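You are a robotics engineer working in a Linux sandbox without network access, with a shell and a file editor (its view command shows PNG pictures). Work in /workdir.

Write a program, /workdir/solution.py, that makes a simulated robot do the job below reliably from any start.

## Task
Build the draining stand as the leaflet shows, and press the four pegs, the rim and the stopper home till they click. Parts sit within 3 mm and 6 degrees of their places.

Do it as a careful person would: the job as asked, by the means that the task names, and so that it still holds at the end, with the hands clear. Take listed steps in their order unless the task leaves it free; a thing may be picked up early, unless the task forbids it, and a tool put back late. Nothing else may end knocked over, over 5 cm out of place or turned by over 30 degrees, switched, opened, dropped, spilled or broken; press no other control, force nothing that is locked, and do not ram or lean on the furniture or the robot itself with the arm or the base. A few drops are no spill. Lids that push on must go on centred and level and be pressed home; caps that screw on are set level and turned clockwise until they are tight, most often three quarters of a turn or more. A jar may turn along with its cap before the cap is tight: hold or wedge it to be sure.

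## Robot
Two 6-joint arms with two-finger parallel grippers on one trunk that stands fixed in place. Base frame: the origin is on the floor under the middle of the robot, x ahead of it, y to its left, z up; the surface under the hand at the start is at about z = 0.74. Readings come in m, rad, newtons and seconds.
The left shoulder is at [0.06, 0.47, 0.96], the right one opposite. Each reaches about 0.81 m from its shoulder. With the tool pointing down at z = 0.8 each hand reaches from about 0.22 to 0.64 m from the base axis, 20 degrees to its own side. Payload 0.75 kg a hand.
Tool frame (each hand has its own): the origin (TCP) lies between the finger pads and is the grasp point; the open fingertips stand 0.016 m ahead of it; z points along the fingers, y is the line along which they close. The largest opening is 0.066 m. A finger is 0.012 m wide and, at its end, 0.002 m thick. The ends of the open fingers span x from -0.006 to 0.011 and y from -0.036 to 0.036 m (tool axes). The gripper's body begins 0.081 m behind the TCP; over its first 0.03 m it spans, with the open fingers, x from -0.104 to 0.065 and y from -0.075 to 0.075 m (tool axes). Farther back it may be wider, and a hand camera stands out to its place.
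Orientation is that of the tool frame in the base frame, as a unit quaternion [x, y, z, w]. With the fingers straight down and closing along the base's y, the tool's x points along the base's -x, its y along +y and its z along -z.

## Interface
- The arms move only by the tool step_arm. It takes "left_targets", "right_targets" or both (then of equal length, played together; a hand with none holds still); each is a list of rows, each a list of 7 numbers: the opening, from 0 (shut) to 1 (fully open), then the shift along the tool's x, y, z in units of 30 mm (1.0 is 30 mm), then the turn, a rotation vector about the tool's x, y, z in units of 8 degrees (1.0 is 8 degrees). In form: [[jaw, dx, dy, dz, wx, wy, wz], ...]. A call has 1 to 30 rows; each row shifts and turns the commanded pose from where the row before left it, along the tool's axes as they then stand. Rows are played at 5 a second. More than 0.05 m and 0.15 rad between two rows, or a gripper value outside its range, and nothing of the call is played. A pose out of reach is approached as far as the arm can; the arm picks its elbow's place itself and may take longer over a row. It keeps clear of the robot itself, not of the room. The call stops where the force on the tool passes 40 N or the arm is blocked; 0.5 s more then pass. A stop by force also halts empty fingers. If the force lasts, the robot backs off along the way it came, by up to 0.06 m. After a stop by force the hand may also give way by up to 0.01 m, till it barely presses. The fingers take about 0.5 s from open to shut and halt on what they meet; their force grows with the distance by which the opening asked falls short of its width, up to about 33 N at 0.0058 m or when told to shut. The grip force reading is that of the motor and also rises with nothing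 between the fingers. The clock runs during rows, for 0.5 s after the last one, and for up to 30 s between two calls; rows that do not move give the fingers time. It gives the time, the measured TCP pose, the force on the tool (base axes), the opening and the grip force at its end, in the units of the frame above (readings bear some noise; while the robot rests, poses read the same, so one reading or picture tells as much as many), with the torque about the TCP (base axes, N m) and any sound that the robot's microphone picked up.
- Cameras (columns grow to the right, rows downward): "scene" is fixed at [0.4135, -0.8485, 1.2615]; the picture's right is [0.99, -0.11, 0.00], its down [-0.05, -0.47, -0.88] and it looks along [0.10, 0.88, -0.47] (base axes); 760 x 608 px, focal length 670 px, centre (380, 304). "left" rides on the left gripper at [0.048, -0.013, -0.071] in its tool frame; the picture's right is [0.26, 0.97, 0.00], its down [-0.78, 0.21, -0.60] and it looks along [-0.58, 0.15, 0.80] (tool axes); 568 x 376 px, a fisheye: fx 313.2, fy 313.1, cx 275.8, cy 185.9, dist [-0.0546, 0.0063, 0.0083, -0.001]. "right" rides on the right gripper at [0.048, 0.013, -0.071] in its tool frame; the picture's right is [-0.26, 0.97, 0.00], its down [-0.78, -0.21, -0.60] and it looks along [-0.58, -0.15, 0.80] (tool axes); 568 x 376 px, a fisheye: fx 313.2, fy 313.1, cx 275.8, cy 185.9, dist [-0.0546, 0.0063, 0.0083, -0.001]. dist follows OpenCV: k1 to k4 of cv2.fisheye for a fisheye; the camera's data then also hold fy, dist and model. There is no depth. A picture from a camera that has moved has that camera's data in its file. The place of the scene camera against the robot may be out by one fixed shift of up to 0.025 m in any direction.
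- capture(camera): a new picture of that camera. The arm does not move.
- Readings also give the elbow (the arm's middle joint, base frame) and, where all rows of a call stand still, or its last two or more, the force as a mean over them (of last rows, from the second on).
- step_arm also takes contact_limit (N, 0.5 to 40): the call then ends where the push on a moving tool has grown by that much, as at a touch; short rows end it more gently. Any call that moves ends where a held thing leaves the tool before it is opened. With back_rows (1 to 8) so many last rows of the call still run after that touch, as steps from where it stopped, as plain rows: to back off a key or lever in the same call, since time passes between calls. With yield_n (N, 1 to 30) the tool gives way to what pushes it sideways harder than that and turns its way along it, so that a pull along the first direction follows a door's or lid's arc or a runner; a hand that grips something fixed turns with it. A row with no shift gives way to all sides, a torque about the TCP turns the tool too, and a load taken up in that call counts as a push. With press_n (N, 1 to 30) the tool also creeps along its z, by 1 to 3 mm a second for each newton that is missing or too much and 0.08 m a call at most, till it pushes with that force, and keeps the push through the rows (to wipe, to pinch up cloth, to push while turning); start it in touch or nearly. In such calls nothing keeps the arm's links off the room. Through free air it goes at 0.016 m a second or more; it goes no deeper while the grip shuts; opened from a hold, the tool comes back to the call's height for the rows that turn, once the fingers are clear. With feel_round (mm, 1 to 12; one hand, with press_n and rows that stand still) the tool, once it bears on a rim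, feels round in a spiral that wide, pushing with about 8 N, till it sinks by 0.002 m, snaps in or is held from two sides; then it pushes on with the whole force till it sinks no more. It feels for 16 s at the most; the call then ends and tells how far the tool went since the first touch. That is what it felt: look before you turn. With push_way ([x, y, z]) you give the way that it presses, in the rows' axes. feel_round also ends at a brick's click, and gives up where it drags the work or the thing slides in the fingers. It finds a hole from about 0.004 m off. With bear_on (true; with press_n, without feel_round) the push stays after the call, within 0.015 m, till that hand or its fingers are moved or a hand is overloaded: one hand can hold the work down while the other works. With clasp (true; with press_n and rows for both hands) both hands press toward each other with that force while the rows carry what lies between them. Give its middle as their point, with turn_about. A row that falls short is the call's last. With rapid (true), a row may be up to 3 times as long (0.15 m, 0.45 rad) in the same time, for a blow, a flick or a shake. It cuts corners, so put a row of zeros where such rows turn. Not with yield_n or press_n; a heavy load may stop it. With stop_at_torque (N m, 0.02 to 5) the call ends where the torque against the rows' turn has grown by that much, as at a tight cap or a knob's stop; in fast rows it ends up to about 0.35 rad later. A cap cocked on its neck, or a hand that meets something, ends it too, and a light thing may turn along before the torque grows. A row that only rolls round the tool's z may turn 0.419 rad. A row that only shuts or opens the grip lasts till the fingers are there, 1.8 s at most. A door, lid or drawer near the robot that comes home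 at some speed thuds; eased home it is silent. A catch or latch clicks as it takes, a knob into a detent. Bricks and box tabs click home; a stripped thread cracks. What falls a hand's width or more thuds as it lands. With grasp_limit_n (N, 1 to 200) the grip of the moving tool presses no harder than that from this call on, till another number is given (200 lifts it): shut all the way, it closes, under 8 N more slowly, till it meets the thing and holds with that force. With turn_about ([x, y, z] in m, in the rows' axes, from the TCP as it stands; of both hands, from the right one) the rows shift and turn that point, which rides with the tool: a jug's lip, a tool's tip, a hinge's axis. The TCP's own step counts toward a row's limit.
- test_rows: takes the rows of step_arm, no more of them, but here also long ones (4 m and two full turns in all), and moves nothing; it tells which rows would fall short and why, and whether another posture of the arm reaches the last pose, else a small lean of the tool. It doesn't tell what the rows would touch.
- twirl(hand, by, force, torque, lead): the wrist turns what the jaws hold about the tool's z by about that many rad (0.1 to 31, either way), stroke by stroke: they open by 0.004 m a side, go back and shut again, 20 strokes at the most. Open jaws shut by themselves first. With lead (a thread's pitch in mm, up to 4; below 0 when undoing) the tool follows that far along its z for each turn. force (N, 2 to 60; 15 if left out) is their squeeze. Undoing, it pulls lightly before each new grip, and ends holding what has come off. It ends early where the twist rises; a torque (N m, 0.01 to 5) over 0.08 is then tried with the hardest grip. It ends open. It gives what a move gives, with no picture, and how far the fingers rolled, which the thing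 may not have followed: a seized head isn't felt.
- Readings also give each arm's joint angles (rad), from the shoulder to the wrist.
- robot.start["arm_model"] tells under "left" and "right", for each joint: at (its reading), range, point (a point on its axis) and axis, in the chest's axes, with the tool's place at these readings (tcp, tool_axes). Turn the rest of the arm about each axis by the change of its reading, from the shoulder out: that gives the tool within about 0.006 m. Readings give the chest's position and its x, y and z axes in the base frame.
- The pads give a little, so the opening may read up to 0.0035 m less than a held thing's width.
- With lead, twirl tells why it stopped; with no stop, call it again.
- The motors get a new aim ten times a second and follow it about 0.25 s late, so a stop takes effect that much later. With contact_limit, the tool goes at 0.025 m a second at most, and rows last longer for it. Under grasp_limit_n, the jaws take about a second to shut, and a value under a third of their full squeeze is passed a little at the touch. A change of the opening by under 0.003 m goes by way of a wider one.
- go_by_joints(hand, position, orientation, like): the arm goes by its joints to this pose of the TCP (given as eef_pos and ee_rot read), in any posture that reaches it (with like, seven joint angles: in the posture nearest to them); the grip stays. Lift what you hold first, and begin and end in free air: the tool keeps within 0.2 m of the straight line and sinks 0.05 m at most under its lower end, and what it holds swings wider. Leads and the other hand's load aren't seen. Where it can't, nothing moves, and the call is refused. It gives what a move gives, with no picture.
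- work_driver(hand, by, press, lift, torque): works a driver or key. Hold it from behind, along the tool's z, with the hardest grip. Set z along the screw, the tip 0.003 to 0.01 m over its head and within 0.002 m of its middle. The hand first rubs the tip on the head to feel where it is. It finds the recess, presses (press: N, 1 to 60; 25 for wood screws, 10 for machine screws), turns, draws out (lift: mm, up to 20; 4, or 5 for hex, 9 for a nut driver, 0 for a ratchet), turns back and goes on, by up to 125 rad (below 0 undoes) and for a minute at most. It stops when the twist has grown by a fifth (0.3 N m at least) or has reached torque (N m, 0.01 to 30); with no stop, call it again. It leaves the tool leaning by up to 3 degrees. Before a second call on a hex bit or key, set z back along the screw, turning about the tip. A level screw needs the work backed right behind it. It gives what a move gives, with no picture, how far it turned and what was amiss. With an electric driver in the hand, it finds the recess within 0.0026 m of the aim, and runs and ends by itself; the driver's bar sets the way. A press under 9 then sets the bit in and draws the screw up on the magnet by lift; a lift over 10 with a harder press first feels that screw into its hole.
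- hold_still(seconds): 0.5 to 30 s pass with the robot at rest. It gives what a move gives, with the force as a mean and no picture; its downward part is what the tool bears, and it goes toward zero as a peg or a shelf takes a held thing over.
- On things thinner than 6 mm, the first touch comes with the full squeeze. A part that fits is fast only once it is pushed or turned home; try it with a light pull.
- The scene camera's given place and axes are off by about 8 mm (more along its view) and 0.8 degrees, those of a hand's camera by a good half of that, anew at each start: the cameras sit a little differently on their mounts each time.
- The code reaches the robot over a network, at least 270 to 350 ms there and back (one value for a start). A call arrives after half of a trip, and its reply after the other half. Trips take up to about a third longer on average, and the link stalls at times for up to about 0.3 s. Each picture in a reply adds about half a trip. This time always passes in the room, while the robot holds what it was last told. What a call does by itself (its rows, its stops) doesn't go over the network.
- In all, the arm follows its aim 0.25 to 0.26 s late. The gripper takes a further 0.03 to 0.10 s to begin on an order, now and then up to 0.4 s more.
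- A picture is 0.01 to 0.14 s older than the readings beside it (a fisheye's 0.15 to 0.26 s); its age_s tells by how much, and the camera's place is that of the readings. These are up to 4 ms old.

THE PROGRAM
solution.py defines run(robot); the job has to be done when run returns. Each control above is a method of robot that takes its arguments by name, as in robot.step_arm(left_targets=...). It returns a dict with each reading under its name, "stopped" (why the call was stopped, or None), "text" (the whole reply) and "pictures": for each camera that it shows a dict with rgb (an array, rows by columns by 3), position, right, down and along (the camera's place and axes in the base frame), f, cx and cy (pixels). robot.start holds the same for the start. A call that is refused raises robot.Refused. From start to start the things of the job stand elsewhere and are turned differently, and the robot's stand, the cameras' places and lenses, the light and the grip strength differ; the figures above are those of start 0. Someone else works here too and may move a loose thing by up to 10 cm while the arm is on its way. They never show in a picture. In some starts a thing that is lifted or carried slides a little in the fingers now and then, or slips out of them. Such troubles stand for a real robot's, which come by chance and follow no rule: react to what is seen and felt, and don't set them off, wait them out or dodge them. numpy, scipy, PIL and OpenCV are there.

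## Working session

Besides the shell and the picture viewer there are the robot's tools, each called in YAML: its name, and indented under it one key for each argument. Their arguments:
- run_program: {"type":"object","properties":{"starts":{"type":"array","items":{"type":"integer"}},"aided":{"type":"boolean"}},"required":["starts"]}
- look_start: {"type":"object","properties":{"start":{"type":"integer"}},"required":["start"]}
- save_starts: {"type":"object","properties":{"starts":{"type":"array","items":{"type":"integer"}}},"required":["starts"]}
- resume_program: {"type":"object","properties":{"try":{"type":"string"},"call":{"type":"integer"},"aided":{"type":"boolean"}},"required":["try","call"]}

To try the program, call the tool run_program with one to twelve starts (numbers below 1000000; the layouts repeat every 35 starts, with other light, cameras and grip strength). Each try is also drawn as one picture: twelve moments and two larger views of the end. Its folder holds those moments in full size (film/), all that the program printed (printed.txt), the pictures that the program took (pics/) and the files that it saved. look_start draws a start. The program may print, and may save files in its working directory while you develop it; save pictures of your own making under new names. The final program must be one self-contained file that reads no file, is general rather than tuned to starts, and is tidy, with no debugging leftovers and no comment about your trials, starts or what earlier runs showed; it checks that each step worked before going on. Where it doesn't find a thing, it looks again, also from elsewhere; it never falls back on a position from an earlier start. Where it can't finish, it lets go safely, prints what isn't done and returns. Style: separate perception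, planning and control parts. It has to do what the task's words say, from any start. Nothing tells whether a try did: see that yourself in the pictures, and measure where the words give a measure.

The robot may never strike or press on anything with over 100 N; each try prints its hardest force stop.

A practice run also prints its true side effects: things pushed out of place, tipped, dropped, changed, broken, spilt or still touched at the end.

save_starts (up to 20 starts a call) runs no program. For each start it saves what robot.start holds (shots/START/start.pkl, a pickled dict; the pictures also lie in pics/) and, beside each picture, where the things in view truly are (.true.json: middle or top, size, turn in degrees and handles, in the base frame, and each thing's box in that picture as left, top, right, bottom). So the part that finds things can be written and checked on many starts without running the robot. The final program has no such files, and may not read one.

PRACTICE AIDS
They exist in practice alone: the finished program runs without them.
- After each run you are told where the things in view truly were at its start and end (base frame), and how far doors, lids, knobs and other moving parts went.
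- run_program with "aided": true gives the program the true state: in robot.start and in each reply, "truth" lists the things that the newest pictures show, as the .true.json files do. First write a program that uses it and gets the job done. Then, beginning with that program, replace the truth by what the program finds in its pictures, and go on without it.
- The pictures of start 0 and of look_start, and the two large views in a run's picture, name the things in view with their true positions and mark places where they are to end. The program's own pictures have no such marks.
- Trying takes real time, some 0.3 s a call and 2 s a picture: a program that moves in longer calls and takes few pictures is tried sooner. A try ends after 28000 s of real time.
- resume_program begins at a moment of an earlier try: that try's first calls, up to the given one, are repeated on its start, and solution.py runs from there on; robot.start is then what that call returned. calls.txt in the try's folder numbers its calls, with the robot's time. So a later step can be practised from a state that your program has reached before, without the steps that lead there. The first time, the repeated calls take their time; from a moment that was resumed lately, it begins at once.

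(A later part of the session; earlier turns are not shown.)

```bash
cd /workdir; ls; wc -l src/*; cat solution.py | head -20; ls runs | tail -20
```

```text
dev
leaf.py
mk.py
mont.py
old
pics
runs
shots
solution.py
src
start0
tr.py
v
      0 src/__pycache__
    130 src/a_geometry.py
    290 src/b_shapes.py
    261 src/c_parts.py
    147 src/d_camera.py
    178 src/e_fitting.py
     62 src/f_kinematics.py
    456 src/g_scene.py
    348 src/h_finding.py
    246 src/i_planning.py
    436 src/j_grasping.py
    214 src/k_control.py
    584 src/l_job.py
   3352 total
import sys; sys.path[:0]=['/workdir/dev','/workdir/src']
import live
def run(robot):
    live.go(robot)
018_start30
018_start31
018_start32
018_start82
019_start109
019_start121
020_start105
020_start107
020_start110
020_start111
020_start112
020_start114
020_start115
020_start118
020_start119
020_start120
020_start125
020_start134
021_start120
022_start120wc: src/__pycache__: Is a directory
```

```bash
cd /workdir; cat dev/jobs.py; cat mk.py
```

```text
from live import *
def drops(B,p=0.6,kinds=None,which=(0,1,2),most=9):
    inject(B,p,kinds)
    if not B.stretches: B.persist(B.take_stock,attempts=2)
    try:
        skip=set()
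        for _ in range(26):
            step=next((st for k in which for st in B.stretches[k] if not st.done and st not in skip and all(c.done for c in st.carriers)),None)
            if step is None: break
            hook('checkpoint',B,step.part)
            if not B.persist(B.mount,step,attempts=most):
                hook('checkpoint',B,step.part); hook('say','GIVEN UP'); print('GIVEN UP',step.part.kind.name); skip.add(step)
                B.persist(B.finish,attempts=2)
                B.scene.things=[t for t in B.scene.things if t.found]
    finally: B.persist(B.finish,attempts=2)
def late(B): drops(B,0.8,None,(1,2))
def early(B): drops(B,0.7,[HOOP],(0,))
def mixed(B): (early if int(abs(B.scene.left.joints[0])*1e4)%3==0 else late)(B)
def tell(B,words=('sleeve',)):
    R=B.crew.hands[B.scene.left].robot
    for t in R.capture(camera='scene').get('truth') or []:
        if any(w in t['name'] for w in words): print({k:v for k,v in t.items() if k!='box'})
def rimtest(B):
    tell(B); B.scene.sleeve.turn_over(); B.scene.sleeve.toppled=True; B.stretches[1].pop(); drops(B,0,[],(1,)); tell(B)
"""mk.py            -> dev stub for a whole run
mk.py RUN CALL [job] -> dev stub that resumes from a checkpoint
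mk.py final      -> the self-contained program"""
import sys,glob,re
a=sys.argv[1:]
if a[:1]==['final']:
    text='\n\n'.join(''.join(l for l in open(f) if not l.rstrip().endswith('# DEV')).strip('\n')+'\n' for f in sorted(glob.glob('/workdir/src/[a-z]_*.py')))
    text=re.sub(r'\n{4,}','\n\n\n',text)
    text=text.replace('surprise: float','surprise: float').replace('float(np.sqrt(moved @ pull)),\n               )','float(np.sqrt(moved @ pull)))')
    open(a[1] if len(a)>1 else '/workdir/solution.py','w').write(text)
else:
    args=''
    if a:
        d=glob.glob(f'/workdir/runs/{a[0]}*')[0]; args=f", resume='{d}/cp{int(a[1]):04d}.pkl', base={a[1]}"
        if len(a)>2: args+=f", job=__import__('jobs').{a[2]}"
    open('/workdir/solution.py','w').write(f"import sys; sys.path[:0]=['/workdir/dev','/workdir/src']\nimport live\ndef run(robot):\n    live.go(robot{args})\n")
```

```bash
cd /workdir; cat src/l_job.py
```

```text
from k_control import *  # DEV
# ======================================================================================
# Control, part 2: both hands and their cameras together.
# ======================================================================================

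# Where the camera looks from and to in the survey, for the left hand; the right one mirrors it.
SURVEY = [((0.36, 0.17, 1.10), (0.54, 0.04)), ((0.43, 0.25, 1.05), (0.53, 0.06)), ((0.26, 0.13, 1.06), (0.40, 0.03)),
          ((0.27, 0.31, 1.06), (0.42, 0.28)), ((0.46, 0.34, 1.07), (0.66, 0.30)), ((0.47, 0.49, 1.05), (0.60, 0.44)),
          ((0.26, 0.47, 1.06), (0.42, 0.49)), ((0.37, 0.52, 1.05), (0.38, 0.41))]
AROUND = np.array([(0, 0, 0), (1, 0, 0), (-1, 0, 0), (0, 1, 0), (0, -1, 0)])


class Crew:
    """Both hands: keeps them out of each other's way and looks through their cameras."""

    def __init__(self, robot):
        self.scene, self.ear = Scene(robot.start), Ear()
        self.hands = {arm: Hand(robot, self.scene, arm, self.ear) for arm in self.scene.arms}
        self.random = np.random.default_rng(0)

    def park(self, arm):
        self.hands[arm].travel(arm.solve(pose((0.27, 0.46 * arm.side, 1.02), DOWNWARD)))

    def go(self, arm, goal, gap=None, then=()):
        """Takes an arm to a posture; the other one makes way if it is near that or the postures to come."""
        scene, other, postures = self.scene, self.scene.other(arm), np.array([goal, *then])
        if np.isnan(postures).any():
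            raise Setback(f"the {arm.name} arm cannot reach")
        if Room(scene, arm, OPENING).gaps(postures)[:, 2].min() < 18 * MM or route(Room(scene, arm), goal) is None:
            self.park(other)
        self.hands[arm].travel(goal, gap)

    def look(self, arms, *suspects):
        """Takes a picture with each of some arms and learns from them; tells which of the suspects were seen."""
        views = [self.hands[arm].snap() for arm in arms]
        self.scene.observe(views, *suspects)
        return [thing for thing in suspects if self.scene.shows(views, thing)]

    def watch(self, arm, points, own=(), then=(), afresh=False):
        """Brings an idle arm's camera to where it sees some points, clear of the other arm's postures to come."""
        scene, worker = self.scene, self.scene.other(arm)
        beside = [worker.camera()[:3, 3]] + [arm.camera()[:3, 3]] * afresh
        keep_off = [body for joints in then for body in arm_body(worker, joints)]
        now = 0 if afresh else view_worth(scene, arm, arm.joints, points, own, beside)
        for _ in range(3 if now < 0.6 else 0):
            goal, worth = vantage(scene, arm, points, own, beside, keep_off, self.random)
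            hook('say', f'   watch {now:.2f} -> {worth:.2f}')  # DEV
            if worth < 1.35 * now + 0.02:
                return
            if route(Room(scene, arm), goal) is not None:
                return self.hands[arm].travel(goal, OPENING)

    def confirm(self, arms, thing, *others):
        """Looks at a thing that may have moved, if need be from elsewhere too; tells whether it was seen."""
        if thing in self.look(arms, *others, thing):
            return True
        for arm in sorted(self.scene.free_arms(), key=lambda each: each is arms[0]):
            self.watch(arm, carry(thing.pose, thing.shape.skin[::len(thing.shape.skin) // 20]), [thing], afresh=True)
            if thing in self.look([arm], *others, thing):
                return True
        return False

    def survey(self, wander=0.0):
        """Views of the whole table, from points that stray from the usual ones by up to some distance."""
        scene, views = self.scene, []
        for arm in scene.free_arms():
            self.park(scene.other(arm))
            for eye, target in SURVEY:
                mirror, stray = np.array([1, arm.side, 1]), self.random.uniform(-wander, wander, 3) * (1, 1, 0)
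                stray[1] = -abs(stray[1]) if eye[1] > 0.4 else stray[1]
                goal = looking(arm, (eye + stray) * mirror, np.r_[target, MAT_TOP] * mirror)
                if within_limits(arm, goal):
                    self.hands[arm].travel(goal, OPENING)
                    views.append(self.hands[arm].snap())
        return views

    def scan(self, middle, earlier):
        """Views of the table round a point, from other sides than some earlier views."""
        scene, views = self.scene, []
        points = np.r_[middle[:2], MAT_TOP + 25 * MM] + np.vstack([AROUND * 0.04, AROUND[1:] * 0.1])
        for arm in sorted(scene.free_arms(), key=lambda each: norm(each.chain.shoulder - middle)):
            for _ in range(3):
                beside = [view.picture.pose[:3, 3] for view in earlier + views]
                goal, worth = vantage(scene, arm, points, (), beside, (), self.random, 0.2)
                if worth > 0 and route(Room(scene, arm), goal) is not None:
                    self.hands[arm].travel(goal, OPENING)
                    views.append(self.hands[arm].snap())
                    scene.enter(views[-1])
        return views

    def seek(self, thing, hints=()):
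        """Finds a thing again: near where it last was, or else anywhere on the table. What lies near that place may have been knocked."""
        scene, views, middle = self.scene, [], thing.middle
        near = [other for other in scene.known(thing, scene.mat) if not (other.rests_on or other.holder)
                and other.shape.distance(carry(inverse(other.pose), middle[None]))[0] < 0.13]
        with scene.search():
            for wander, least in ((None, 0.6), (None, 0.55), (0.0, 0.5), (0.04, 0.42)):
                for view in self.scan(middle, views) if wander is None else self.survey(wander):
                    scene.observe([view], *near * (not views))
                    views.append(view)
                if views and (find_carrier(scene, thing, views) if thing.kind in CARRIERS
                              else find_fallen(scene, thing, views, least, [thing.pose, thing.taken_from, *hints])):
                    for view in views:
                        scene.observe([view])
                    return
        raise DeadEnd(f"the {thing.kind.name} cannot be found")

    def miss(self, thing):
        """Follows up a thing that is not seen at its place: what carries it has moved, or else it is lost."""
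        carrier, before = thing if thing.kind in CARRIERS else thing.rests_on, thing.middle
        if carrier:
            self.seek(carrier)
        if thing is not carrier and norm(thing.middle - before) < 5 * MM:
            thing.lose()


# ======================================================================================
# Control, part 3: handling the parts.
# ======================================================================================

PUSHES = (3, 7, 11, 15)     # N, one after the other until a part clicks


class Handler:
    """Picks things up, puts them down or into their seats, and slides the base."""

    def __init__(self, crew):
        self.crew, self.scene, self.hands, self.ear = crew, crew.scene, crew.hands, crew.ear

    def grip(self, thing, grasp):
        """Closes a hand on a thing, after a look at whether it is still there."""
        arm, hand, name = grasp.arm, self.hands[grasp.arm], thing.kind.name
        hook('say', f' grip {name} {arm.name} cost {grasp.cost:.1f} {grasp.hold.point} lean {angle_between((thing.pose @ grasp.tool)[:3, 2], -EZ) / DEG:.0f} gap {grasp.gap * 1e3:.0f}')  # DEV
        planned = thing.pose @ grasp.tool
        over = arm.solve(shifted(planned, HOVER * EZ))
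        self.crew.go(arm, over, None if np.isnan(over).any() else hand.widest(over, grasp.gap), [arm.solve(planned)])
        if not self.crew.confirm([arm], thing, *filter(None, [thing.rests_on])):
            self.crew.miss(thing)
            raise Setback(f"the {name} is not where it was")
        tool = thing.pose @ grasp.tool
        if norm(difference(tool, planned) * np.repeat([1, 0.05], 3)) > 8 * MM or norm(arm.joints - over) > 0.1:
            if not (thing.rests_on or thing.kind in CARRIERS) and norm(tool[:3, 3] - planned[:3, 3]) > 8 * MM:
                thing.lose()
            raise Setback(f"the {name} lies otherwise than it seemed")
        hand.glide(shifted(tool, 11 * MM * EZ), 10 * MM, gap=grasp.gap)
        if hand.settle(tool, 1.4 * MM, PINCH)[2] > (max(grasp.hold.depth, 2) + 2) * MM:
            raise Setback(f"the fingers do not get down beside the {name}")
        if grasp.hold.shallow:
            hand.glide(shifted(tool, -3 * MM * EZ), 2 * MM, push=0)
        hand.shut()
        self.ear.clicked = False
        hook('say', f'   gripped {arm.gap * 1e3:.1f} of {grasp.hold.width}')  # DEV
        if not max(grasp.width - 3.3 * MM, 1.5 * MM) < arm.gap < grasp.width + 2.5 * MM:
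            if arm.gap < 0.5 * grasp.width and thing.kind not in CARRIERS:
                thing.lose()
            raise Setback(f"the grip on the {name} is {arm.gap / MM:.0f} mm wide")

    def take(self, thing, grasp):
        self.grip(thing, grasp)
        thing.attach(grasp.arm)
        thing.unknown.value = thing.unknown.value @ grasp.hold.yielding()
        pinch = carry(thing.unknown.value, np.array(grasp.hold.point) * MM)
        if abs(pinch[1]) < 5 * MM:
            thing.unknown.value = shifted(thing.unknown.value, -pinch[1] * EY)
        self.scene.shake([thing], thing.play(scatter(0.8 * MM, 1.5 * DEG), carry(grasp.arm.tool(), PINCH)))

    def lift(self, thing):
        self.hands[thing.holder].rise(35 * MM)
        seen = self.crew.look([thing.holder], thing)
        hook('held', self, thing, seen)  # DEV

    def let_go(self, arm, gap=None):
        thing, hand = self.scene.held(arm), self.hands[arm]
        if thing:
            thing.detach()
        hand.open(gap or release_gap(arm.gap + 1 * MM))

    def set_down(self, thing, places):
        """Puts a held thing on the table, at the first of some places that will do; if it cannot rest so, it topples."""
        scene, arm, hand = self.scene, thing.holder, self.hands[thing.holder]
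        place, drop = choose_landing(scene, thing, places)
        if place is None:
            raise Setback(f"the {thing.kind.name} cannot be put down as it is held")
        hook('say', f'   set down at {carry(place, thing.shape.middle) * 1e3} drop {drop * 1e3:.0f} unrest {unrest(thing.kind, place) / DEG:.0f}')  # DEV

        def tool(height):
            return shifted(place, (height * MM + drop) * EZ) @ inverse(thing.unknown.value)

        self.crew.go(arm, arm.solve(tool(35)), then=[arm.solve(tool(0))])
        scene.shake([thing], thing.sliding(1 * MM, 2 * DEG))
        self.crew.look([arm], thing)
        hand.glide(tool(7))
        hand.glide(tool(0), 4 * MM, push=1)
        self.let_go(arm)
        if unrest(thing.kind, place) > 10 * DEG:
            thing.lose()
            hand.glide(arm.tool() @ pose(-30 * MM * EZ), 6 * MM)
            return hand.rise(HOVER)
        landed = shifted(place, (thing.middle - carry(place, thing.shape.middle)) * (1, 1, 0))
        thing.expect(landed, thing.play(lying_flat(2 * MM, 3 * DEG, 0.3 * MM, 0.3 * DEG), place=landed) + thing.spin(landed, 3 * DEG), scene.mat)
        hand.rise(HOVER)
        if not self.crew.confirm([arm], thing):
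            thing.lose()

    def discard(self, thing, keep_out=()):
        """Puts a held thing on some free spot: in a pose in which it rests, or failing that as it hangs."""
        yaws = about_z(np.arange(0, 360, 45) * DEG)
        spots = [itertools.islice(free_spots(self.scene, thing, yaws @ way, keep_out, [thing.holder]), 0, 600, 3)
                 for way in (*thing.kind.rests, thing.pose[:3, :3])]
        self.set_down(thing, itertools.chain(*spots))

    def put_aside(self, thing, grasp, place):
        hook('say', f' aside {thing.kind.name} to {place[:3, 3] * 1e3} yaw {yaw_of(place) / DEG:.0f}')  # DEV
        self.take(thing, grasp)
        self.lift(thing)
        self.set_down(thing, [place])

    def haul(self, shift):
        """Slides the base by one of its walls."""
        scene, base = self.scene, self.scene.base
        grasp = haul_grasp(scene, shift)
        if grasp is None:
            raise Setback("no hand can slide the base")
        arm, hand = grasp.arm, self.hands[grasp.arm]
        self.grip(base, grasp)
        start = arm.tool()
        try:
            hand.glide(shifted(start, 0.1 * shift + 2.5 * MM * EZ), 5 * MM)
            hand.glide(shifted(start, shift + 1.5 * MM * EZ), 8 * MM)
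        finally:
            scene.shake(scene.stand(), lying_flat(4 * MM, 3 * DEG, 0, 0), pose((arm.tool()[:3, 3] - start[:3, 3]) * (1, 1, 0)))
        self.let_go(arm)
        hand.rise(2 * HOVER)
        if not self.crew.confirm([arm], base):
            self.crew.seek(base)
        hook('say', f'   hauled {base.pose[:3, 3] * 1e3} {yaw_of(base.pose) / DEG:.1f}')  # DEV

    def bring_over(self, step, afresh):
        """Holds a part over its seat and measures both with both cameras."""
        scene, part, kind, arm = self.scene, step.part, step.part.kind, step.part.holder
        idle = scene.other(arm)
        for elsewhere in (afresh, True):
            place = choose_placing(scene, part, step.release_place)
            if place is None:
                raise Setback(f"the {kind.name} cannot be put in as it is held")
            over, *then = [arm.solve(step.tool(place, height)) for height in (kind.entry + 15, kind.drop, kind.drop + 35)]
            self.crew.go(arm, over, then=then)
            mouths = feet_of(kind, step.place) + (kind.entry + 3) * MM * EZ
            ring = np.vstack([AROUND * 9 * MM + np.abs(AROUND).sum(axis=1, keepdims=True) * 6 * MM * EZ, AROUND[1:] * 6 * MM + 25 * MM * EZ])
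            self.crew.watch(idle, (mouths[:, None] + ring).reshape(-1, 3), [part], then, elsewhere)
            scene.shake([part], part.sliding(1 * MM, 2 * DEG))
            seen = self.crew.look([arm, idle], scene.base, part)
            hook('report', self, step, f'over {[t.kind.name for t in seen]}')  # DEV
            if scene.base not in seen and not self.crew.confirm([idle], scene.base):
                self.crew.seek(scene.base)
            elif part not in seen and not self.crew.confirm([arm], part):
                raise Setback(f"the {kind.name} is not seen in the hand")
            beside, _, lean = step.errors()
            if beside < 9 * MM and lean < 5 * DEG:
                return
        raise Setback(f"the {kind.name} does not come to hang over its seat")

    def enter(self, step, spread):
        """Lowers a part lightly until it passes the mouth of its seat; it goes up again where it meets the rim."""
        part, kind, hand = step.part, step.part.kind, self.hands[step.part.holder]
        place, feet = step.nearest_place(), carry(part.unknown.value, carry(inverse(part.pose), feet_of(kind, part.pose)))
        aside = spread * turn(EZ * self.crew.random.uniform(0, np.pi))[0]
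        for offset in (0 * aside, aside, -aside):
< truncated lines 269-275 >
....glide(shifted(hand.arm.tool(), 9 * MM * EZ), 5 * MM)
        raise Setback(f"the {kind.name} does not enter its seat")

    def press(self, step):
        """Pushes a part home: harder and harder until it clicks, if it is one that does."""
        kind, hand, place = step.part.kind, self.hands[step.part.holder], step.nearest_place()
        for push in PUSHES if kind.clicks else PUSHES[:1]:
            hand.glide(step.tool(place, 0), 4 * MM, push=push)
            hook('report', self, step, f'press {push}')  # DEV
            if self.ear.clicked or step.height < (-4 if step.presses else 1.5) * MM:
                break
        step.presses += 1

    def is_in(self, step):
        """Whether a part that was pushed into its seat can be let go; if in doubt, it is looked at."""
        part, arm = step.part, step.part.holder
        if self.ear.clicked or (not part.kind.clicks and step.engaged and step.height < (3.5 + part.kind.drop) * MM):
            return True
        self.hands[arm].relax()
        self.scene.shake([part], part.sliding(2 * MM, 3 * DEG))
        self.crew.look([arm, self.scene.other(arm)], self.scene.base, part)
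        hook('report', self, step, 'doubted')  # DEV
        return self.ear.clicked or step.engaged

    def withdraw(self, step):
        """Draws a held part out of its seat, unless it clicks as the load comes off."""
        hand = self.hands[step.part.holder]
        hand.glide(shifted(hand.arm.tool(), 2.5 * MM * EZ))
        if not self.ear.clicked:
            self.lift(step.part)

    def leave(self, step):
        """Lets go of a part in its seat, and sees whether it is home."""
        scene, part, kind, arm = self.scene, step.part, step.part.kind, step.part.holder
        place = step.nearest_place()
        self.let_go(arm, arm.gap + 5 * MM if kind.drop else None)
        part.expect(place, part.play(lying_flat(1 * MM, 1 * DEG, 3 * MM, 1.5 * DEG), place=place) + part.spin(place, 3 * DEG), scene.base)
        step.clicked |= self.ear.clicked
        self.hands[arm].rise(HOVER)
        step.clicked |= self.ear.clicked
        seen = self.crew.confirm([arm, scene.other(arm)], part, scene.base)
        hook('report', self, step, f'left {seen} {step.clicked} rel {(inverse(scene.base.pose) @ part.pose)[:3, 3] * 1e3}')  # DEV
        if not (step.clicked or seen and step.engaged):
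            part.lose()
            raise Setback(f"the {kind.name} is not seen in its seat")
        if not (step.clicked or step.home and step.fast):
            raise Setback(f"the {kind.name} is not home")
        part.rests_on = scene.base

    def recover(self):
        """Opens fingers that hold nothing, and takes the hands up from whatever they are near."""
        for arm, hand in self.hands.items():
            if not self.scene.held(arm) and hand.jaw == 0:
                self.let_go(arm, hand.width + 8 * MM)
                hand.rise(HOVER)
            if Room(self.scene, arm).clearance(arm.joints[None])[0] < 8 * MM:
                hand.rise(30 * MM)


# ======================================================================================
# The job.
# ======================================================================================


class Builder:
    """Works through the leaflet, and tries a step again when it does not work."""

    def __init__(self, robot):
        self.crew = Crew(robot)
        self.scene, self.handler, self.stretches = self.crew.scene, Handler(self.crew), []
        self.base_suits = ([], np.zeros(3))     # the steps for which the base's place was last looked into, and that place

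    def steps(self):
        return [step for stretch in self.stretches for step in stretch]

    def take_stock(self, attempt):
        scene = self.scene
        views = self.crew.survey(0.02 * attempt)
        agreement = calibrate(scene, views)
        hook('say', f'stock {agreement:.2f} cast {scene.left.cast} {scene.right.cast}')  # DEV
        if agreement < (0.62 if attempt < 2 else 0.5):
            raise Setback("the mat and the base are not made out")
        for thing in scene.loose_parts:
            find_loose(scene, thing, views, 0.4)
        for view in views:
            scene.observe([view])
        scene.searching, self.stretches = False, leaflet(scene)

    def seat_of(self, part):
        return next(step.place for step in self.steps() if step.part is part)

    def find_all(self):
        for thing in self.scene.things:
            if not thing.found:
                self.crew.seek(thing, [self.seat_of(thing)])

    def remove(self, thing, keep_out=()):
        """Puts a thing on a free spot outside some obstacles, by whatever grasp there is."""
        _, grasp, place = plan_staging(self.scene, thing, self.seat_of(thing), keep_out)
        if grasp:
            self.handler.put_aside(thing, grasp, place)
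        elif grasp := any_grasp(self.scene, thing):
            self.handler.take(thing, grasp)
            self.handler.lift(thing)
            self.handler.discard(thing, keep_out)
        else:
            raise DeadEnd(f"no hand can get at the {thing.kind.name}")
        self.find_all()

    def make_room(self, thing, keep_out=()):
        """Removes the neighbours that keep the hands from a thing; tells whether there were any."""
        neighbours = crowding(self.scene, thing)
        for other in neighbours:
            self.remove(other, [(ELBOW_ROOM, pose(thing.middle)), *keep_out])
        return bool(neighbours)

    def bring_base(self, stretch, attempt):
        """Slides the base to where the hands can best do the rest of a stretch, after clearing its way."""
        scene, handler = self.scene, self.handler
        for thing in filter(None, map(scene.held, scene.arms)) if attempt else ():
            handler.discard(thing)
        self.find_all()
        shift = choose_shift(scene, [step for step in stretch if not step.done])
        hook('say', f'base shift {shift * 1e3}')  # DEV
        if norm(shift) == 0:
            return
        for arm in filter(scene.held, scene.arms):
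            self.crew.park(arm)
        for thing in in_the_way(scene, shift):
            self.make_room(thing, lanes(scene, shift))
            self.remove(thing, lanes(scene, shift))
        for leg in legs_of(shift):
            handler.haul(leg)

    def suit_base(self, steps):
        """Looks into the base's place for some steps; tells whether it was moved."""
        before = self.scene.base.middle
        self.persist(self.bring_base, steps, attempts=5)
        self.base_suits = (steps, self.scene.base.middle)
        return norm(self.scene.base.middle - before) > 12 * MM

    def prepare(self, step):
        """The base's place is looked into at the start of a stretch, and whenever the base has moved."""
        if step not in self.base_suits[0] or norm(self.scene.base.middle - self.base_suits[1]) > 12 * MM:
            self.suit_base(next(stretch for stretch in self.stretches if step in stretch))

    def choose_part(self, step):
        """Gives a step the one of the like parts that is best to take; returns that grasp, or None."""
        scene, best, chosen = self.scene, None, step
        rivals = [other for other in self.steps() if other is not step and other.part.kind is step.part.kind and other.part.found and not other.done]
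        if not rivals or step.engaged or entangled(scene, step.part) or gone_astray(scene, step, rivals[-1]):
            rivals = []
        for other in [step] + rivals:
            if best is None or best.cost > 1.2:
                grasp = best_grasp(scene, other.part, step.release_place[None], beat=best.cost - 0.4 if best else np.inf)
                best, chosen = (grasp, other) if grasp else (best, chosen)
        step.part, chosen.part = chosen.part, step.part
        return best

    def fetch(self, step):
        """Takes a step's part with a grip that suits its seat, by way of a better spot if need be."""
        grasp = self.choose_part(step)
        if grasp is None and not step.engaged and self.make_room(step.part):
            grasp = self.choose_part(step)
        scene, part = self.scene, step.part
        if not step.engaged and (grasp is None or grasp.cost > 2.5):
            cost, first, spot = plan_staging(scene, part, step.release_place, straight_on=True)
            hook('say', f' direct {grasp and grasp.cost} staged {cost}')  # DEV
            if first and (grasp is None or cost < grasp.cost):
                self.handler.put_aside(part, first, spot)
                self.find_all()
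                grasp = best_grasp(scene, part, step.release_place[None])
            elif grasp is None:
                if entangled(scene, part) or not self.suit_base([step]):
                    self.remove(part)
                grasp = best_grasp(scene, part, step.release_place[None])
        if grasp is None:
            raise Setback(f"no hand can take the {part.kind.name} to its seat")
        self.handler.take(part, grasp)

    def insert(self, step, attempt):
        """Takes a held part over its seat, into it and home."""
        scene, handler = self.scene, self.handler
        try:
            if not step.engaged:
                handler.bring_over(step, afresh=attempt % 3 == 2)
                handler.enter(step, spread=min(attempt, 3) * 0.6 * MM)
            if not step.part.kind.drop:
                handler.press(step)
        except Setback:
            if not (step.part.holder and (self.crew.ear.clicked or step.engaged)):
                raise
        finally:
            scene.shake(scene.stand(), lying_flat(0.7 * MM, 0.3 * DEG, 0, 0))
            for carrier in step.carriers:
                scene.shake([carrier.part], lying_flat(0.25 * MM, 0.1 * DEG, 0, 0))
        if not handler.is_in(step):
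            raise Setback(f"the {step.part.kind.name} has not gone into its seat")

    def turn_sleeve(self, rim_step):
        """The sleeve's ends look alike, but the rim clicks into one alone: takes the rim off and opens the sleeve's step again."""
        if rim_step.engaged and not rim_step.part.holder:
            self.remove(rim_step.part)
        self.scene.sleeve.turn_over()
        self.scene.sleeve.rests_on, rim_step.presses = None, 0
        hook('say', 'TURN SLEEVE')  # DEV

    def mount(self, step, attempt):
        """Does a step, or goes on with it from wherever its part is."""
        scene, handler = self.scene, self.handler
        for other in filter(None, map(scene.held, scene.arms)):
            if other is not step.part:
                handler.discard(other)
        self.find_all()
        if step.part is scene.rim and scene.sleeve.toppled and step.presses >= 2 and not step.clicked:
            return self.turn_sleeve(step)
        if step.home and step.fast and not step.part.holder:
            step.part.rests_on = scene.base
            return
        if not step.engaged:
            self.prepare(step)
            if step.part.holder and choose_placing(scene, step.part, step.release_place) is None:
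                handler.discard(step.part)
        if not step.part.holder:
            self.fetch(step)
            if not step.engaged:
                handler.lift(step.part)
            elif step.presses % 2 == 0 and step.presses and not step.home:
                handler.withdraw(step)
        if not self.crew.ear.clicked:
            self.insert(step, attempt)
        handler.leave(step)

    def inspect(self, attempt):
        """Looks over the stand from several sides; a part that neither shows at home nor carries parts that do is no longer done."""
        scene, crew, seen = self.scene, self.crew, set()
        doubted = [step for step in self.steps() if not step.clicked and step.part is not scene.grid]
        for _ in range(3):
            for arm in scene.arms:
                crew.watch(arm, np.array([step.part.middle for step in doubted]), [step.part for step in doubted], afresh=True)
            views = [crew.hands[arm].snap() for arm in scene.arms]
            scene.observe(views, scene.base)
            seen |= {step for step in self.steps() if any(shows_home(scene, view, step) for view in views)}
            doubted = [step for step in doubted if step not in seen
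                       and np.mean([other in seen for other in self.steps() if step in other.carriers] or 0) < 0.5]
            hook('say', f'   inspect {len(seen)} seen, doubted {[step.part.kind.name for step in doubted]}')  # DEV
            if not doubted:
                return
        for step in doubted:
            if not crew.confirm(scene.arms, step.part):
                step.part.lose()
            elif not step.home:
                step.part.rests_on = None

    def persist(self, action, *arguments, attempts):
        """Tries an action until it works or runs into a second dead end; tells whether it worked."""
        dead_ends = 0
        for attempt in range(attempts):
            try:
                if attempt:
                    self.handler.recover()
                action(*arguments, attempt)
                return True
            except (Setback, np.linalg.LinAlgError) as setback:
                print(f"Setback: {setback}.")
                hook('say', f'SETBACK {setback}')  # DEV
                dead_ends += isinstance(setback, DeadEnd)
                if dead_ends == 2:
                    break
        return False

    def build(self):
        """Does the first open step until there is none; tells whether that worked."""
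        for _ in range(len(self.steps()) + 8):
            step = next((step for step in self.steps() if not step.done), None)
            if step: hook('checkpoint', self, step.part)  # DEV
            if step is None or not self.persist(self.mount, step, attempts=12):
                return step is None
        return False

    def finish(self, attempt):
        """Puts down whatever is still held and takes both hands clear."""
        self.handler.recover()
        for thing in filter(None, map(self.scene.held, self.scene.arms)):
            self.handler.discard(thing)
        for arm in self.scene.arms:
            self.crew.park(arm)

    def work(self):
        try:
            if self.stretches or self.persist(self.take_stock, attempts=3):
                if self.build() and self.persist(self.inspect, attempts=2):
                    self.build()
        finally:
            self.persist(self.finish, attempts=3)
        self.report()

    def report(self):
        left = [step.part.kind.name for step in self.steps() if not step.done]
        silent = [step.part.kind.name for step in self.steps() if step.done and step.part.kind.clicks and not step.clicked]
        if silent:
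            print("Pressed home, but not heard to click:", ", ".join(silent))
        if left or not self.stretches:
            print("Not done:", ", ".join(left) or "the whole stand")
        elif not silent:
            print("The stand is built.")


def run(robot):
    Builder(robot).work()
```

```bash
cd /workdir; cat src/k_control.py; cat dev/live.py
```

```text
from j_grasping import *  # DEV
# ======================================================================================
# Control, part 1: moving a soft arm with friction to where it is truly wanted.
# ======================================================================================

STIFFNESS = np.array([60, 110, 165, 15, 37, 10.0])      # N m per rad
JITTER = scatter(0.35 * MM, 2.5e-3)                     # of the motors' aim
ROW_SHIFT, ROW_TURN = 0.03, 8 * DEG                     # the units of a row
MAX_SHIFT, MAX_TURN, MAX_ROWS = 0.047, 0.14, 30


class Setback(Exception):
    """A step did not go as planned."""


class DeadEnd(Setback):
    """A setback that is unlikely to go away with another try."""


class Trail:
    """A Kalman filter over how far each joint trails its aim, and over the error with which that aim is reckoned here.

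    The rows of its terms are friction, more friction under load, sag under load, and what changes from place to place.
    """

    USUAL = np.array([(2.5, 10, 4.5, 1, 2.3, 1), (0, 16, 2, 0, 0, 0), (0, -34, -4, 0, -5, 0), (0, 0, 0, 0, 0, 0)]) * 1e-3
    SPREAD = np.array([(1.2, 3, 2, 0.7, 1, 0.7), (0, 3, 1, 0, 0, 0), (0, 8, 6, 8, 6, 0), (1, 2, 1.5, 1.2, 1.2, 1.2)]) * 1e-3
    LOCAL, AIM = slice(18, 24), slice(24, 30)

    def __init__(self, arm):
        self.arm, self.terms = arm, self.USUAL.copy()
        self.covariance = np.diag(np.r_[self.SPREAD.ravel() ** 2, np.zeros(6)])
        self.doubt_aim(8 * MM, 12e-3)

    def doubt_aim(self, shift, angle):
        self.covariance[self.AIM], self.covariance[:, self.AIM] = 0, 0
        to_origin = lever(self.arm.tool()[:3, 3], np.zeros(3))
        self.covariance[self.AIM, self.AIM] = to_origin @ scatter(shift, angle) @ to_origin.T

    def factors(self, joints, heading):
        load = self.arm.loads(joints)
        return np.stack(np.broadcast_arrays(heading, heading * np.abs(load), load, 1), axis=-2)

    def lead(self, joints, heading):
        """By how much the aims must lead postures whose joints head one way (1), the other (-1) or nowhere (0)."""
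        return np.sum(self.factors(joints, heading) * self.terms, axis=-2)

    def wander(self, travel):
        keep = np.exp(-travel / SLACK_RANGE)
        self.terms[3] *= keep
        self.covariance[self.LOCAL] *= keep
        self.covariance[:, self.LOCAL] *= keep
        self.covariance[self.LOCAL, self.LOCAL] += np.diag(self.SPREAD[3] ** 2) * (1 - keep ** 2)

    def learn(self, aim, heading):
        """Learns from where the joints came to rest behind an aim; returns the motion that corrects the reckoned aim."""
        joints, chain, moved = self.arm.joints, self.arm.chain, np.abs(heading) > 0.99
        to_joints = np.linalg.inv(chain.jacobian(joints))
        rows = np.hstack([*map(np.diag, self.factors(joints, heading)), to_joints @ lever(np.zeros(3), chain.forward(joints)[:3, 3])])[moved]
        noise = (to_joints @ JITTER @ to_joints.T + 1e-6 * np.eye(6))[moved][:, moved]
        excess, spread = (aim - joints - self.lead(joints, heading))[moved], rows @ self.covariance @ rows.T
        oddness = excess @ np.linalg.solve(spread + noise, excess) / max(len(excess), 1)
        gain = self.covariance @ rows.T @ np.linalg.inv(spread + noise * (1 + (oddness / 3) ** 2))
        change = gain @ excess
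        self.covariance -= gain @ rows @ self.covariance
        self.terms += change[:24].reshape(4, 6)
        if oddness > 5:
            self.covariance[self.AIM, self.AIM] *= 2
        hook('trail', self, oddness, chain.jacobian(joints) @ (aim - joints - self.lead(joints, heading)))  # DEV
        return nudged(np.eye(4), -change[self.AIM])


class Ear:
    """Keeps in mind whether a click has been heard."""

    def __init__(self):
        self.clicked = False

    def listen(self, reply):
        self.clicked |= any(line.startswith("heard") and ("snap" in line or "click" in line) for line in reply["text"].splitlines())
        if 'heard' in reply: hook('say', f'   heard {reply["heard"]}')  # DEV
        return reply


class Hand:
    """Drives one arm, and keeps track of the aim that the robot holds for it."""

    def __init__(self, robot, scene, arm, ear):
        self.robot, self.scene, self.arm, self.ear = robot, scene, arm, ear
        self.aim, self.jaw, self.trail = arm.told_tool(robot.start), 1.0, Trail(arm)
        self.reply, self.width = robot.start, 0.0

    def read(self, reply):
        self.reply = self.ear.listen(reply)
        for arm in self.scene.arms:
            arm.move_to(arm.chain.backward(arm.told_tool(reply)))
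            arm.gap = float(reply[arm.name + "_finger_gap"])

    def rows_to(self, aims, jaws):
        rows, last = [], self.aim
        for aim, jaw in zip(aims, jaws):
            step = difference(aim, last)
            count = int(max(norm(step[:3]) / MAX_SHIFT, norm(step[3:]) / MAX_TURN)) + 1
            for between in [nudged(last, step * k / count) for k in range(1, count + 1)]:
                local = inverse(last) @ between
                rows.append(([float(jaw), *map(float, local[:3, 3] / ROW_SHIFT), *map(float, turn_of(local[:3, :3]) / ROW_TURN)], between))
                last = between
        return rows

    def play(self, aims, jaws):
        """Sends aims, as the robot reckons poses, one to a row."""
        rows = self.rows_to(aims, jaws)
        for first in range(0, len(rows), MAX_ROWS):
            chunk = rows[first:first + MAX_ROWS]
            try:
                self.read(self.robot.step_arm(**{self.arm.name + "_targets": [row for row, _ in chunk]}))
            except self.robot.Refused as refusal:
                raise Setback(f"a move of the {self.arm.name} arm was refused: {refusal}") from None
            self.aim, self.jaw = chunk[-1][1], chunk[-1][0][0]
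            stopped, held = self.reply["stopped"], self.scene.held(self.arm)
            if stopped:
                self.aim = self.unloaded_aim()
                self.trail.doubt_aim(4 * MM, 10e-3)
            if held and (self.arm.gap < 0.5 * self.width or "left the tool" in (stopped or "")):
                held.lose()
                raise Setback(f"the {held.kind.name} slipped out of the fingers")
            if stopped:
                raise Setback(f"the {self.arm.name} arm was {stopped}")

    def follow(self, postures, gap=None, push=None, last_gap=None):
        """Goes through postures, leading each joint by its friction.

        The fingers take the one gap before the move and the other at its end. It ends with the motors
        relaxed or, given a push (N), bearing down with about that.
        """
        chain, trail, start = self.arm.chain, self.trail, self.arm.joints
        trail.wander(norm(postures[-1] - start))
        heading = np.clip(np.diff(np.vstack([start, postures]), axis=0) / 0.6e-3, -1, 1)
        aims = postures + trail.lead(postures, heading)
        if push is None:
            ending = [aims[-1], aims[-1], postures[-1] + trail.lead(postures[-1], heading[-1] * (0.3, 0.3, 0.3, 1, 1, 1))]
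        else:
            jacobian = chain.jacobian(postures[-1])
            sinking = np.clip(np.linalg.solve(jacobian, np.r_[-EZ, 0, 0, 0]) / 0.4, -1, 1)
            edge = postures[-1] + trail.lead(postures[-1], sinking)
            ending = [edge - share * push * jacobian[2] / STIFFNESS for share in (0.6, 1, 1)]
        jaw = self.jaw if gap is None else gap / OPENING
        poses = [self.aim] * int(jaw != self.jaw) + list(chain.forward(np.vstack([aims, ending])))
        self.play(poses, [jaw] * (len(poses) - 2) + [jaw if last_gap is None else last_gap / OPENING] * 2)
        if push is None:
            self.aim = trail.learn(aims[-1], heading[-1]) @ self.aim

    def travel(self, goal, gap=None):
        """Goes through free air to a posture, slowly where there is little room; the fingers have a gap when it is there."""
        legs = route(Room(self.scene, self.arm, min(self.arm.gap, gap or OPENING)), goal)
        if legs is None:
            raise Setback(f"the {self.arm.name} arm has no free way")
        postures = []
        for line, clearance in legs:
            pace = np.clip(1.3 * np.minimum(clearance[:-1], clearance[1:]), 12 * MM, 45 * MM)
            steps = np.maximum(sweep_length(self.arm, line[:-1], line[1:]) / pace, np.abs(np.diff(line, axis=0)).max(axis=1) / 0.13)
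            clock = np.r_[0, np.cumsum(steps)]
            ticks = np.linspace(0, clock[-1], int(clock[-1]) + 2)[1:]
            ticks = np.r_[ticks[:-1], clock[-1] - 0.2 * ticks[0], clock[-1]]
            postures.append(np.array([np.interp(ticks, clock, column) for column in line.T]).T)
        self.follow(np.vstack(postures or [goal]), gap if gap and gap < self.arm.gap - 2 * MM else None, last_gap=gap)

    def glide(self, goal, spacing=12 * MM, **options):
        """Takes the tool straight to a true pose."""
        postures = straight_line(self.arm, self.arm.tool(), goal, spacing)
        if np.isnan(postures).any() or np.abs(np.diff(np.vstack([self.arm.joints, postures]), axis=0)).max() > 0.5:
            raise Setback(f"the {self.arm.name} arm cannot reach along a straight way")
        self.follow(postures, **options)

    def settle(self, goal, tolerance, point=np.zeros(3), tries=3, **options):
        """Glides to a true pose, and corrects until a point that rides on the tool is near enough to its place."""
        for _ in range(tries):
            self.glide(goal, 9 * MM, **options)
            miss = carry(self.arm.tool(), point) - carry(goal, point)
            hook('say', f'   settle {miss.reshape(-1) * 1e3}')  # DEV
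            if np.linalg.norm(miss * (1, 1, 0.6), axis=-1).max() < tolerance:
                break
        return miss

    def widest(self, joints, gap):
        """The full opening if there is room to open that far at a posture, else the given gap."""
        rooms = [Room(self.scene, self.arm, wider) for wider in np.linspace(gap, OPENING, 4)[1:]]
        return OPENING if min(room.clearance(joints[None])[0] for room in rooms) > 4 * MM else gap

    def rise(self, height):
        """Goes straight up, or as nearly so as the arm reaches; empty fingers take their best way out and open wide if they have room."""
        goal = raised(self.arm, self.arm.joints, height, EZ if self.scene.held(self.arm) else way_out(Room(self.scene, self.arm)))
        if goal is None:
            raise Setback(f"the {self.arm.name} arm cannot rise")
        self.glide(self.arm.tool(goal), 9 * MM, last_gap=self.widest(goal, self.jaw * OPENING) if self.jaw else None)

    def shut(self):
        self.play([self.aim] * 2, [0, 0])
        self.width = self.arm.gap

    def relax(self):
        """Takes the load off the motors where the hand is."""
        self.play([self.unloaded_aim()] * 2, [self.jaw] * 2)

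    def open(self, gap):
        """Relaxes, and then opens the fingers."""
        self.play([self.unloaded_aim()] * 4, [self.jaw] * 2 + [gap / OPENING] * 2)

    def unloaded_aim(self):
        return self.arm.chain.forward(self.arm.joints + self.trail.lead(self.arm.joints, 0))

    def snap(self):
        """A view from where the hand is."""
        return self.scene.view(self.arm, self.ear.listen(self.robot.capture(camera=self.arm.name))["pictures"][self.arm.name])
"""development wrapper: logs replies, draws overlays, keeps checkpoints; RESUME names a checkpoint file"""
import os; os.environ['OMP_NUM_THREADS']=os.environ['OPENBLAS_NUM_THREADS']='1'
from vis import *
import rec,traceback,io
KINDS={k.name:k for k in (MAT,HOOP_HOLDER,PEG_HOLDER,BASE,RAIL,BAR,HOOP,PEG,GRID,SLEEVE,RIM,STOPPER)}
class P(pickle.Pickler):
    def persistent_id(s,o):
        if isinstance(o,Kind): return 'k'+o.name
        if isinstance(o,Shape): return next(('s'+k.name for k in KINDS.values() if k.shape is o),None)
        if isinstance(o,(rec.Rec,rec.Replay)): return 'robot'
        if isinstance(o,Blobs): return 'none'
def load_state(fn,robot):
    class U(pickle.Unpickler):
        def persistent_load(s,i): return robot if i=='robot' else None if i=='none' else KINDS[i[1:]] if i[0]=='k' else KINDS[i[1:]].shape
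    return U(open(fn,'rb')).load()
def go(robot,resume=None,base=0,job=None,out='.',save=True):
    R=robot if isinstance(robot,rec.Replay) else rec.Rec(robot); say=open(out+'/say.txt','w',buffering=1); os.makedirs(out+'/ov',exist_ok=True); t0=time.time(); c0=time.process_time(); obs=open(out+'/obs.pkl','wb')
    def on(name,*a):
        n=R.n+base
        if name=='say': print(n,a[0],file=say)
        elif name=='observed' and B.stretches:
            S,v=a; fits=v.fits
            if not hasattr(v,'n'): v.n=n-(1 if R.last==[v.arm.name,S.other(v.arm).name] else 0)
            cv2.imwrite(f'{out}/ov/{v.n:04d}{v.arm.name[0]}.jpg',draw(v.picture,fits,1.5,f'{v.n} {v.arm.name}'),[1,85])
            pickle.dump(dict(n=v.n-base,arm=v.arm.name,cam=v.picture.pose,blocked=np.packbits(v.picture.blocked),things=[(t.kind.name,t.found,t.pose,t.holder and t.holder.name,t.rests_on is S.base,f.agreement if f else None,f.found if f else 0,f.share if f else 0) for t in S.things for f in [fits.get(t)]]),obs); obs.flush()
            last[v.arm.name]=fits
        elif name=='checkpoint':
            print(n,'== checkpoint',a[1].kind.name if a[1] else '',f'real {time.time()-t0:.0f} cpu {time.process_time()-c0:.0f}',file=say)
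            if save: P(open(f'{out}/cp{n:04d}.pkl','wb')).dump(a[0])
        elif name=='held':
            b,t,seen=a; f=last[t.holder.name].get(t); print(n,f'   held {f.agreement if f else -1:.2f} gap {t.holder.gap*1e3:.1f}',file=say)
        elif name=='report':
            b,st,tag=a; e=st.errors(); arm=st.part.holder; ag=' '.join(f'{k[0]}{f[st.part].agreement:.2f}' for k,f in last.items() if f.get(st.part)) if tag[:4] in('over','left') else ''
            print(n,f'   {tag}: miss {e[0]*1e3:.2f} h {e[1]*1e3:.1f} tilt {e[2]/DEG:.1f} {ag}',(f'F {np.array(b.hands[arm].reply[arm.name+"_contact_force"])} gap {arm.gap*1e3:.1f}' if arm else ''),file=say)
        elif name=='found': print(n,'   found',a[1].kind.name,round(a[2],2),a[1].middle*1e3,f'T{angle_between(a[1].pose[:3,2],EZ)/DEG:.0f}',file=say)
        elif name=='tracked': trail.write(f'{n} tracked {a[1].kind.name} {a[2]:.0f} {a[3]:.2f}\n')
        elif name=='trail': trail.write(f'{n} {a[0].arm.name} odd {a[1]:.1f} {a[2]*1e3}\n')
    last={}; trail=open(out+'/trail.txt','w',buffering=1)
    HOOKS[:]=[on]
    B=load_state(resume,R) if resume else Builder(R)
    try: (job or Builder.work)(B)
    except rec.End: pass
    except Exception: print(traceback.format_exc()[-1500:],file=say); print('CRASH',R.n+base,traceback.format_exc()[-200:])
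    on('checkpoint',B,None)
    return B
Scene.searching=False; Thing.toppled=False
def inject(B,p,kinds=None,seed=None,later=0.1):
    """practice only: opens the fingers somewhere on a carry"""
    rnd=np.random.default_rng(seed or int(abs(B.scene.left.joints[0])*1e4)); play,travel=Hand.play,Hand.travel; state={'on':False}; count={}
    def travel2(s,goal,gap=None):
        t=s.scene.held(s.arm)
        if t and norm(s.arm.tool(goal)[:3,3]-s.arm.tool()[:3,3])>0.06 and (kinds is None or t.kind in kinds):
            count[t]=count.get(t,0)+1; state['on']=rnd.random()<(p if count[t]==1 else later if count[t]<4 else 0)
        travel(s,goal,gap)
    def play2(s,aims,jaws):
        if not state['on']: return play(s,aims,jaws)
        state['on']=False; k=int(rnd.uniform(.05,.85)*(len(aims)-3)); j=min((s.width+.012)/OPENING,1)
        hook('say',f'INJECT drop of {s.scene.held(s.arm).kind.name} at row {k}/{len(aims)}')
        play(s,list(aims[:k+2])+[aims[k+1]]*3,[0]*k+[j]*5); play(s,[s.aim]*2,[0,0])
    Hand.play,Hand.travel=play2,travel2
```

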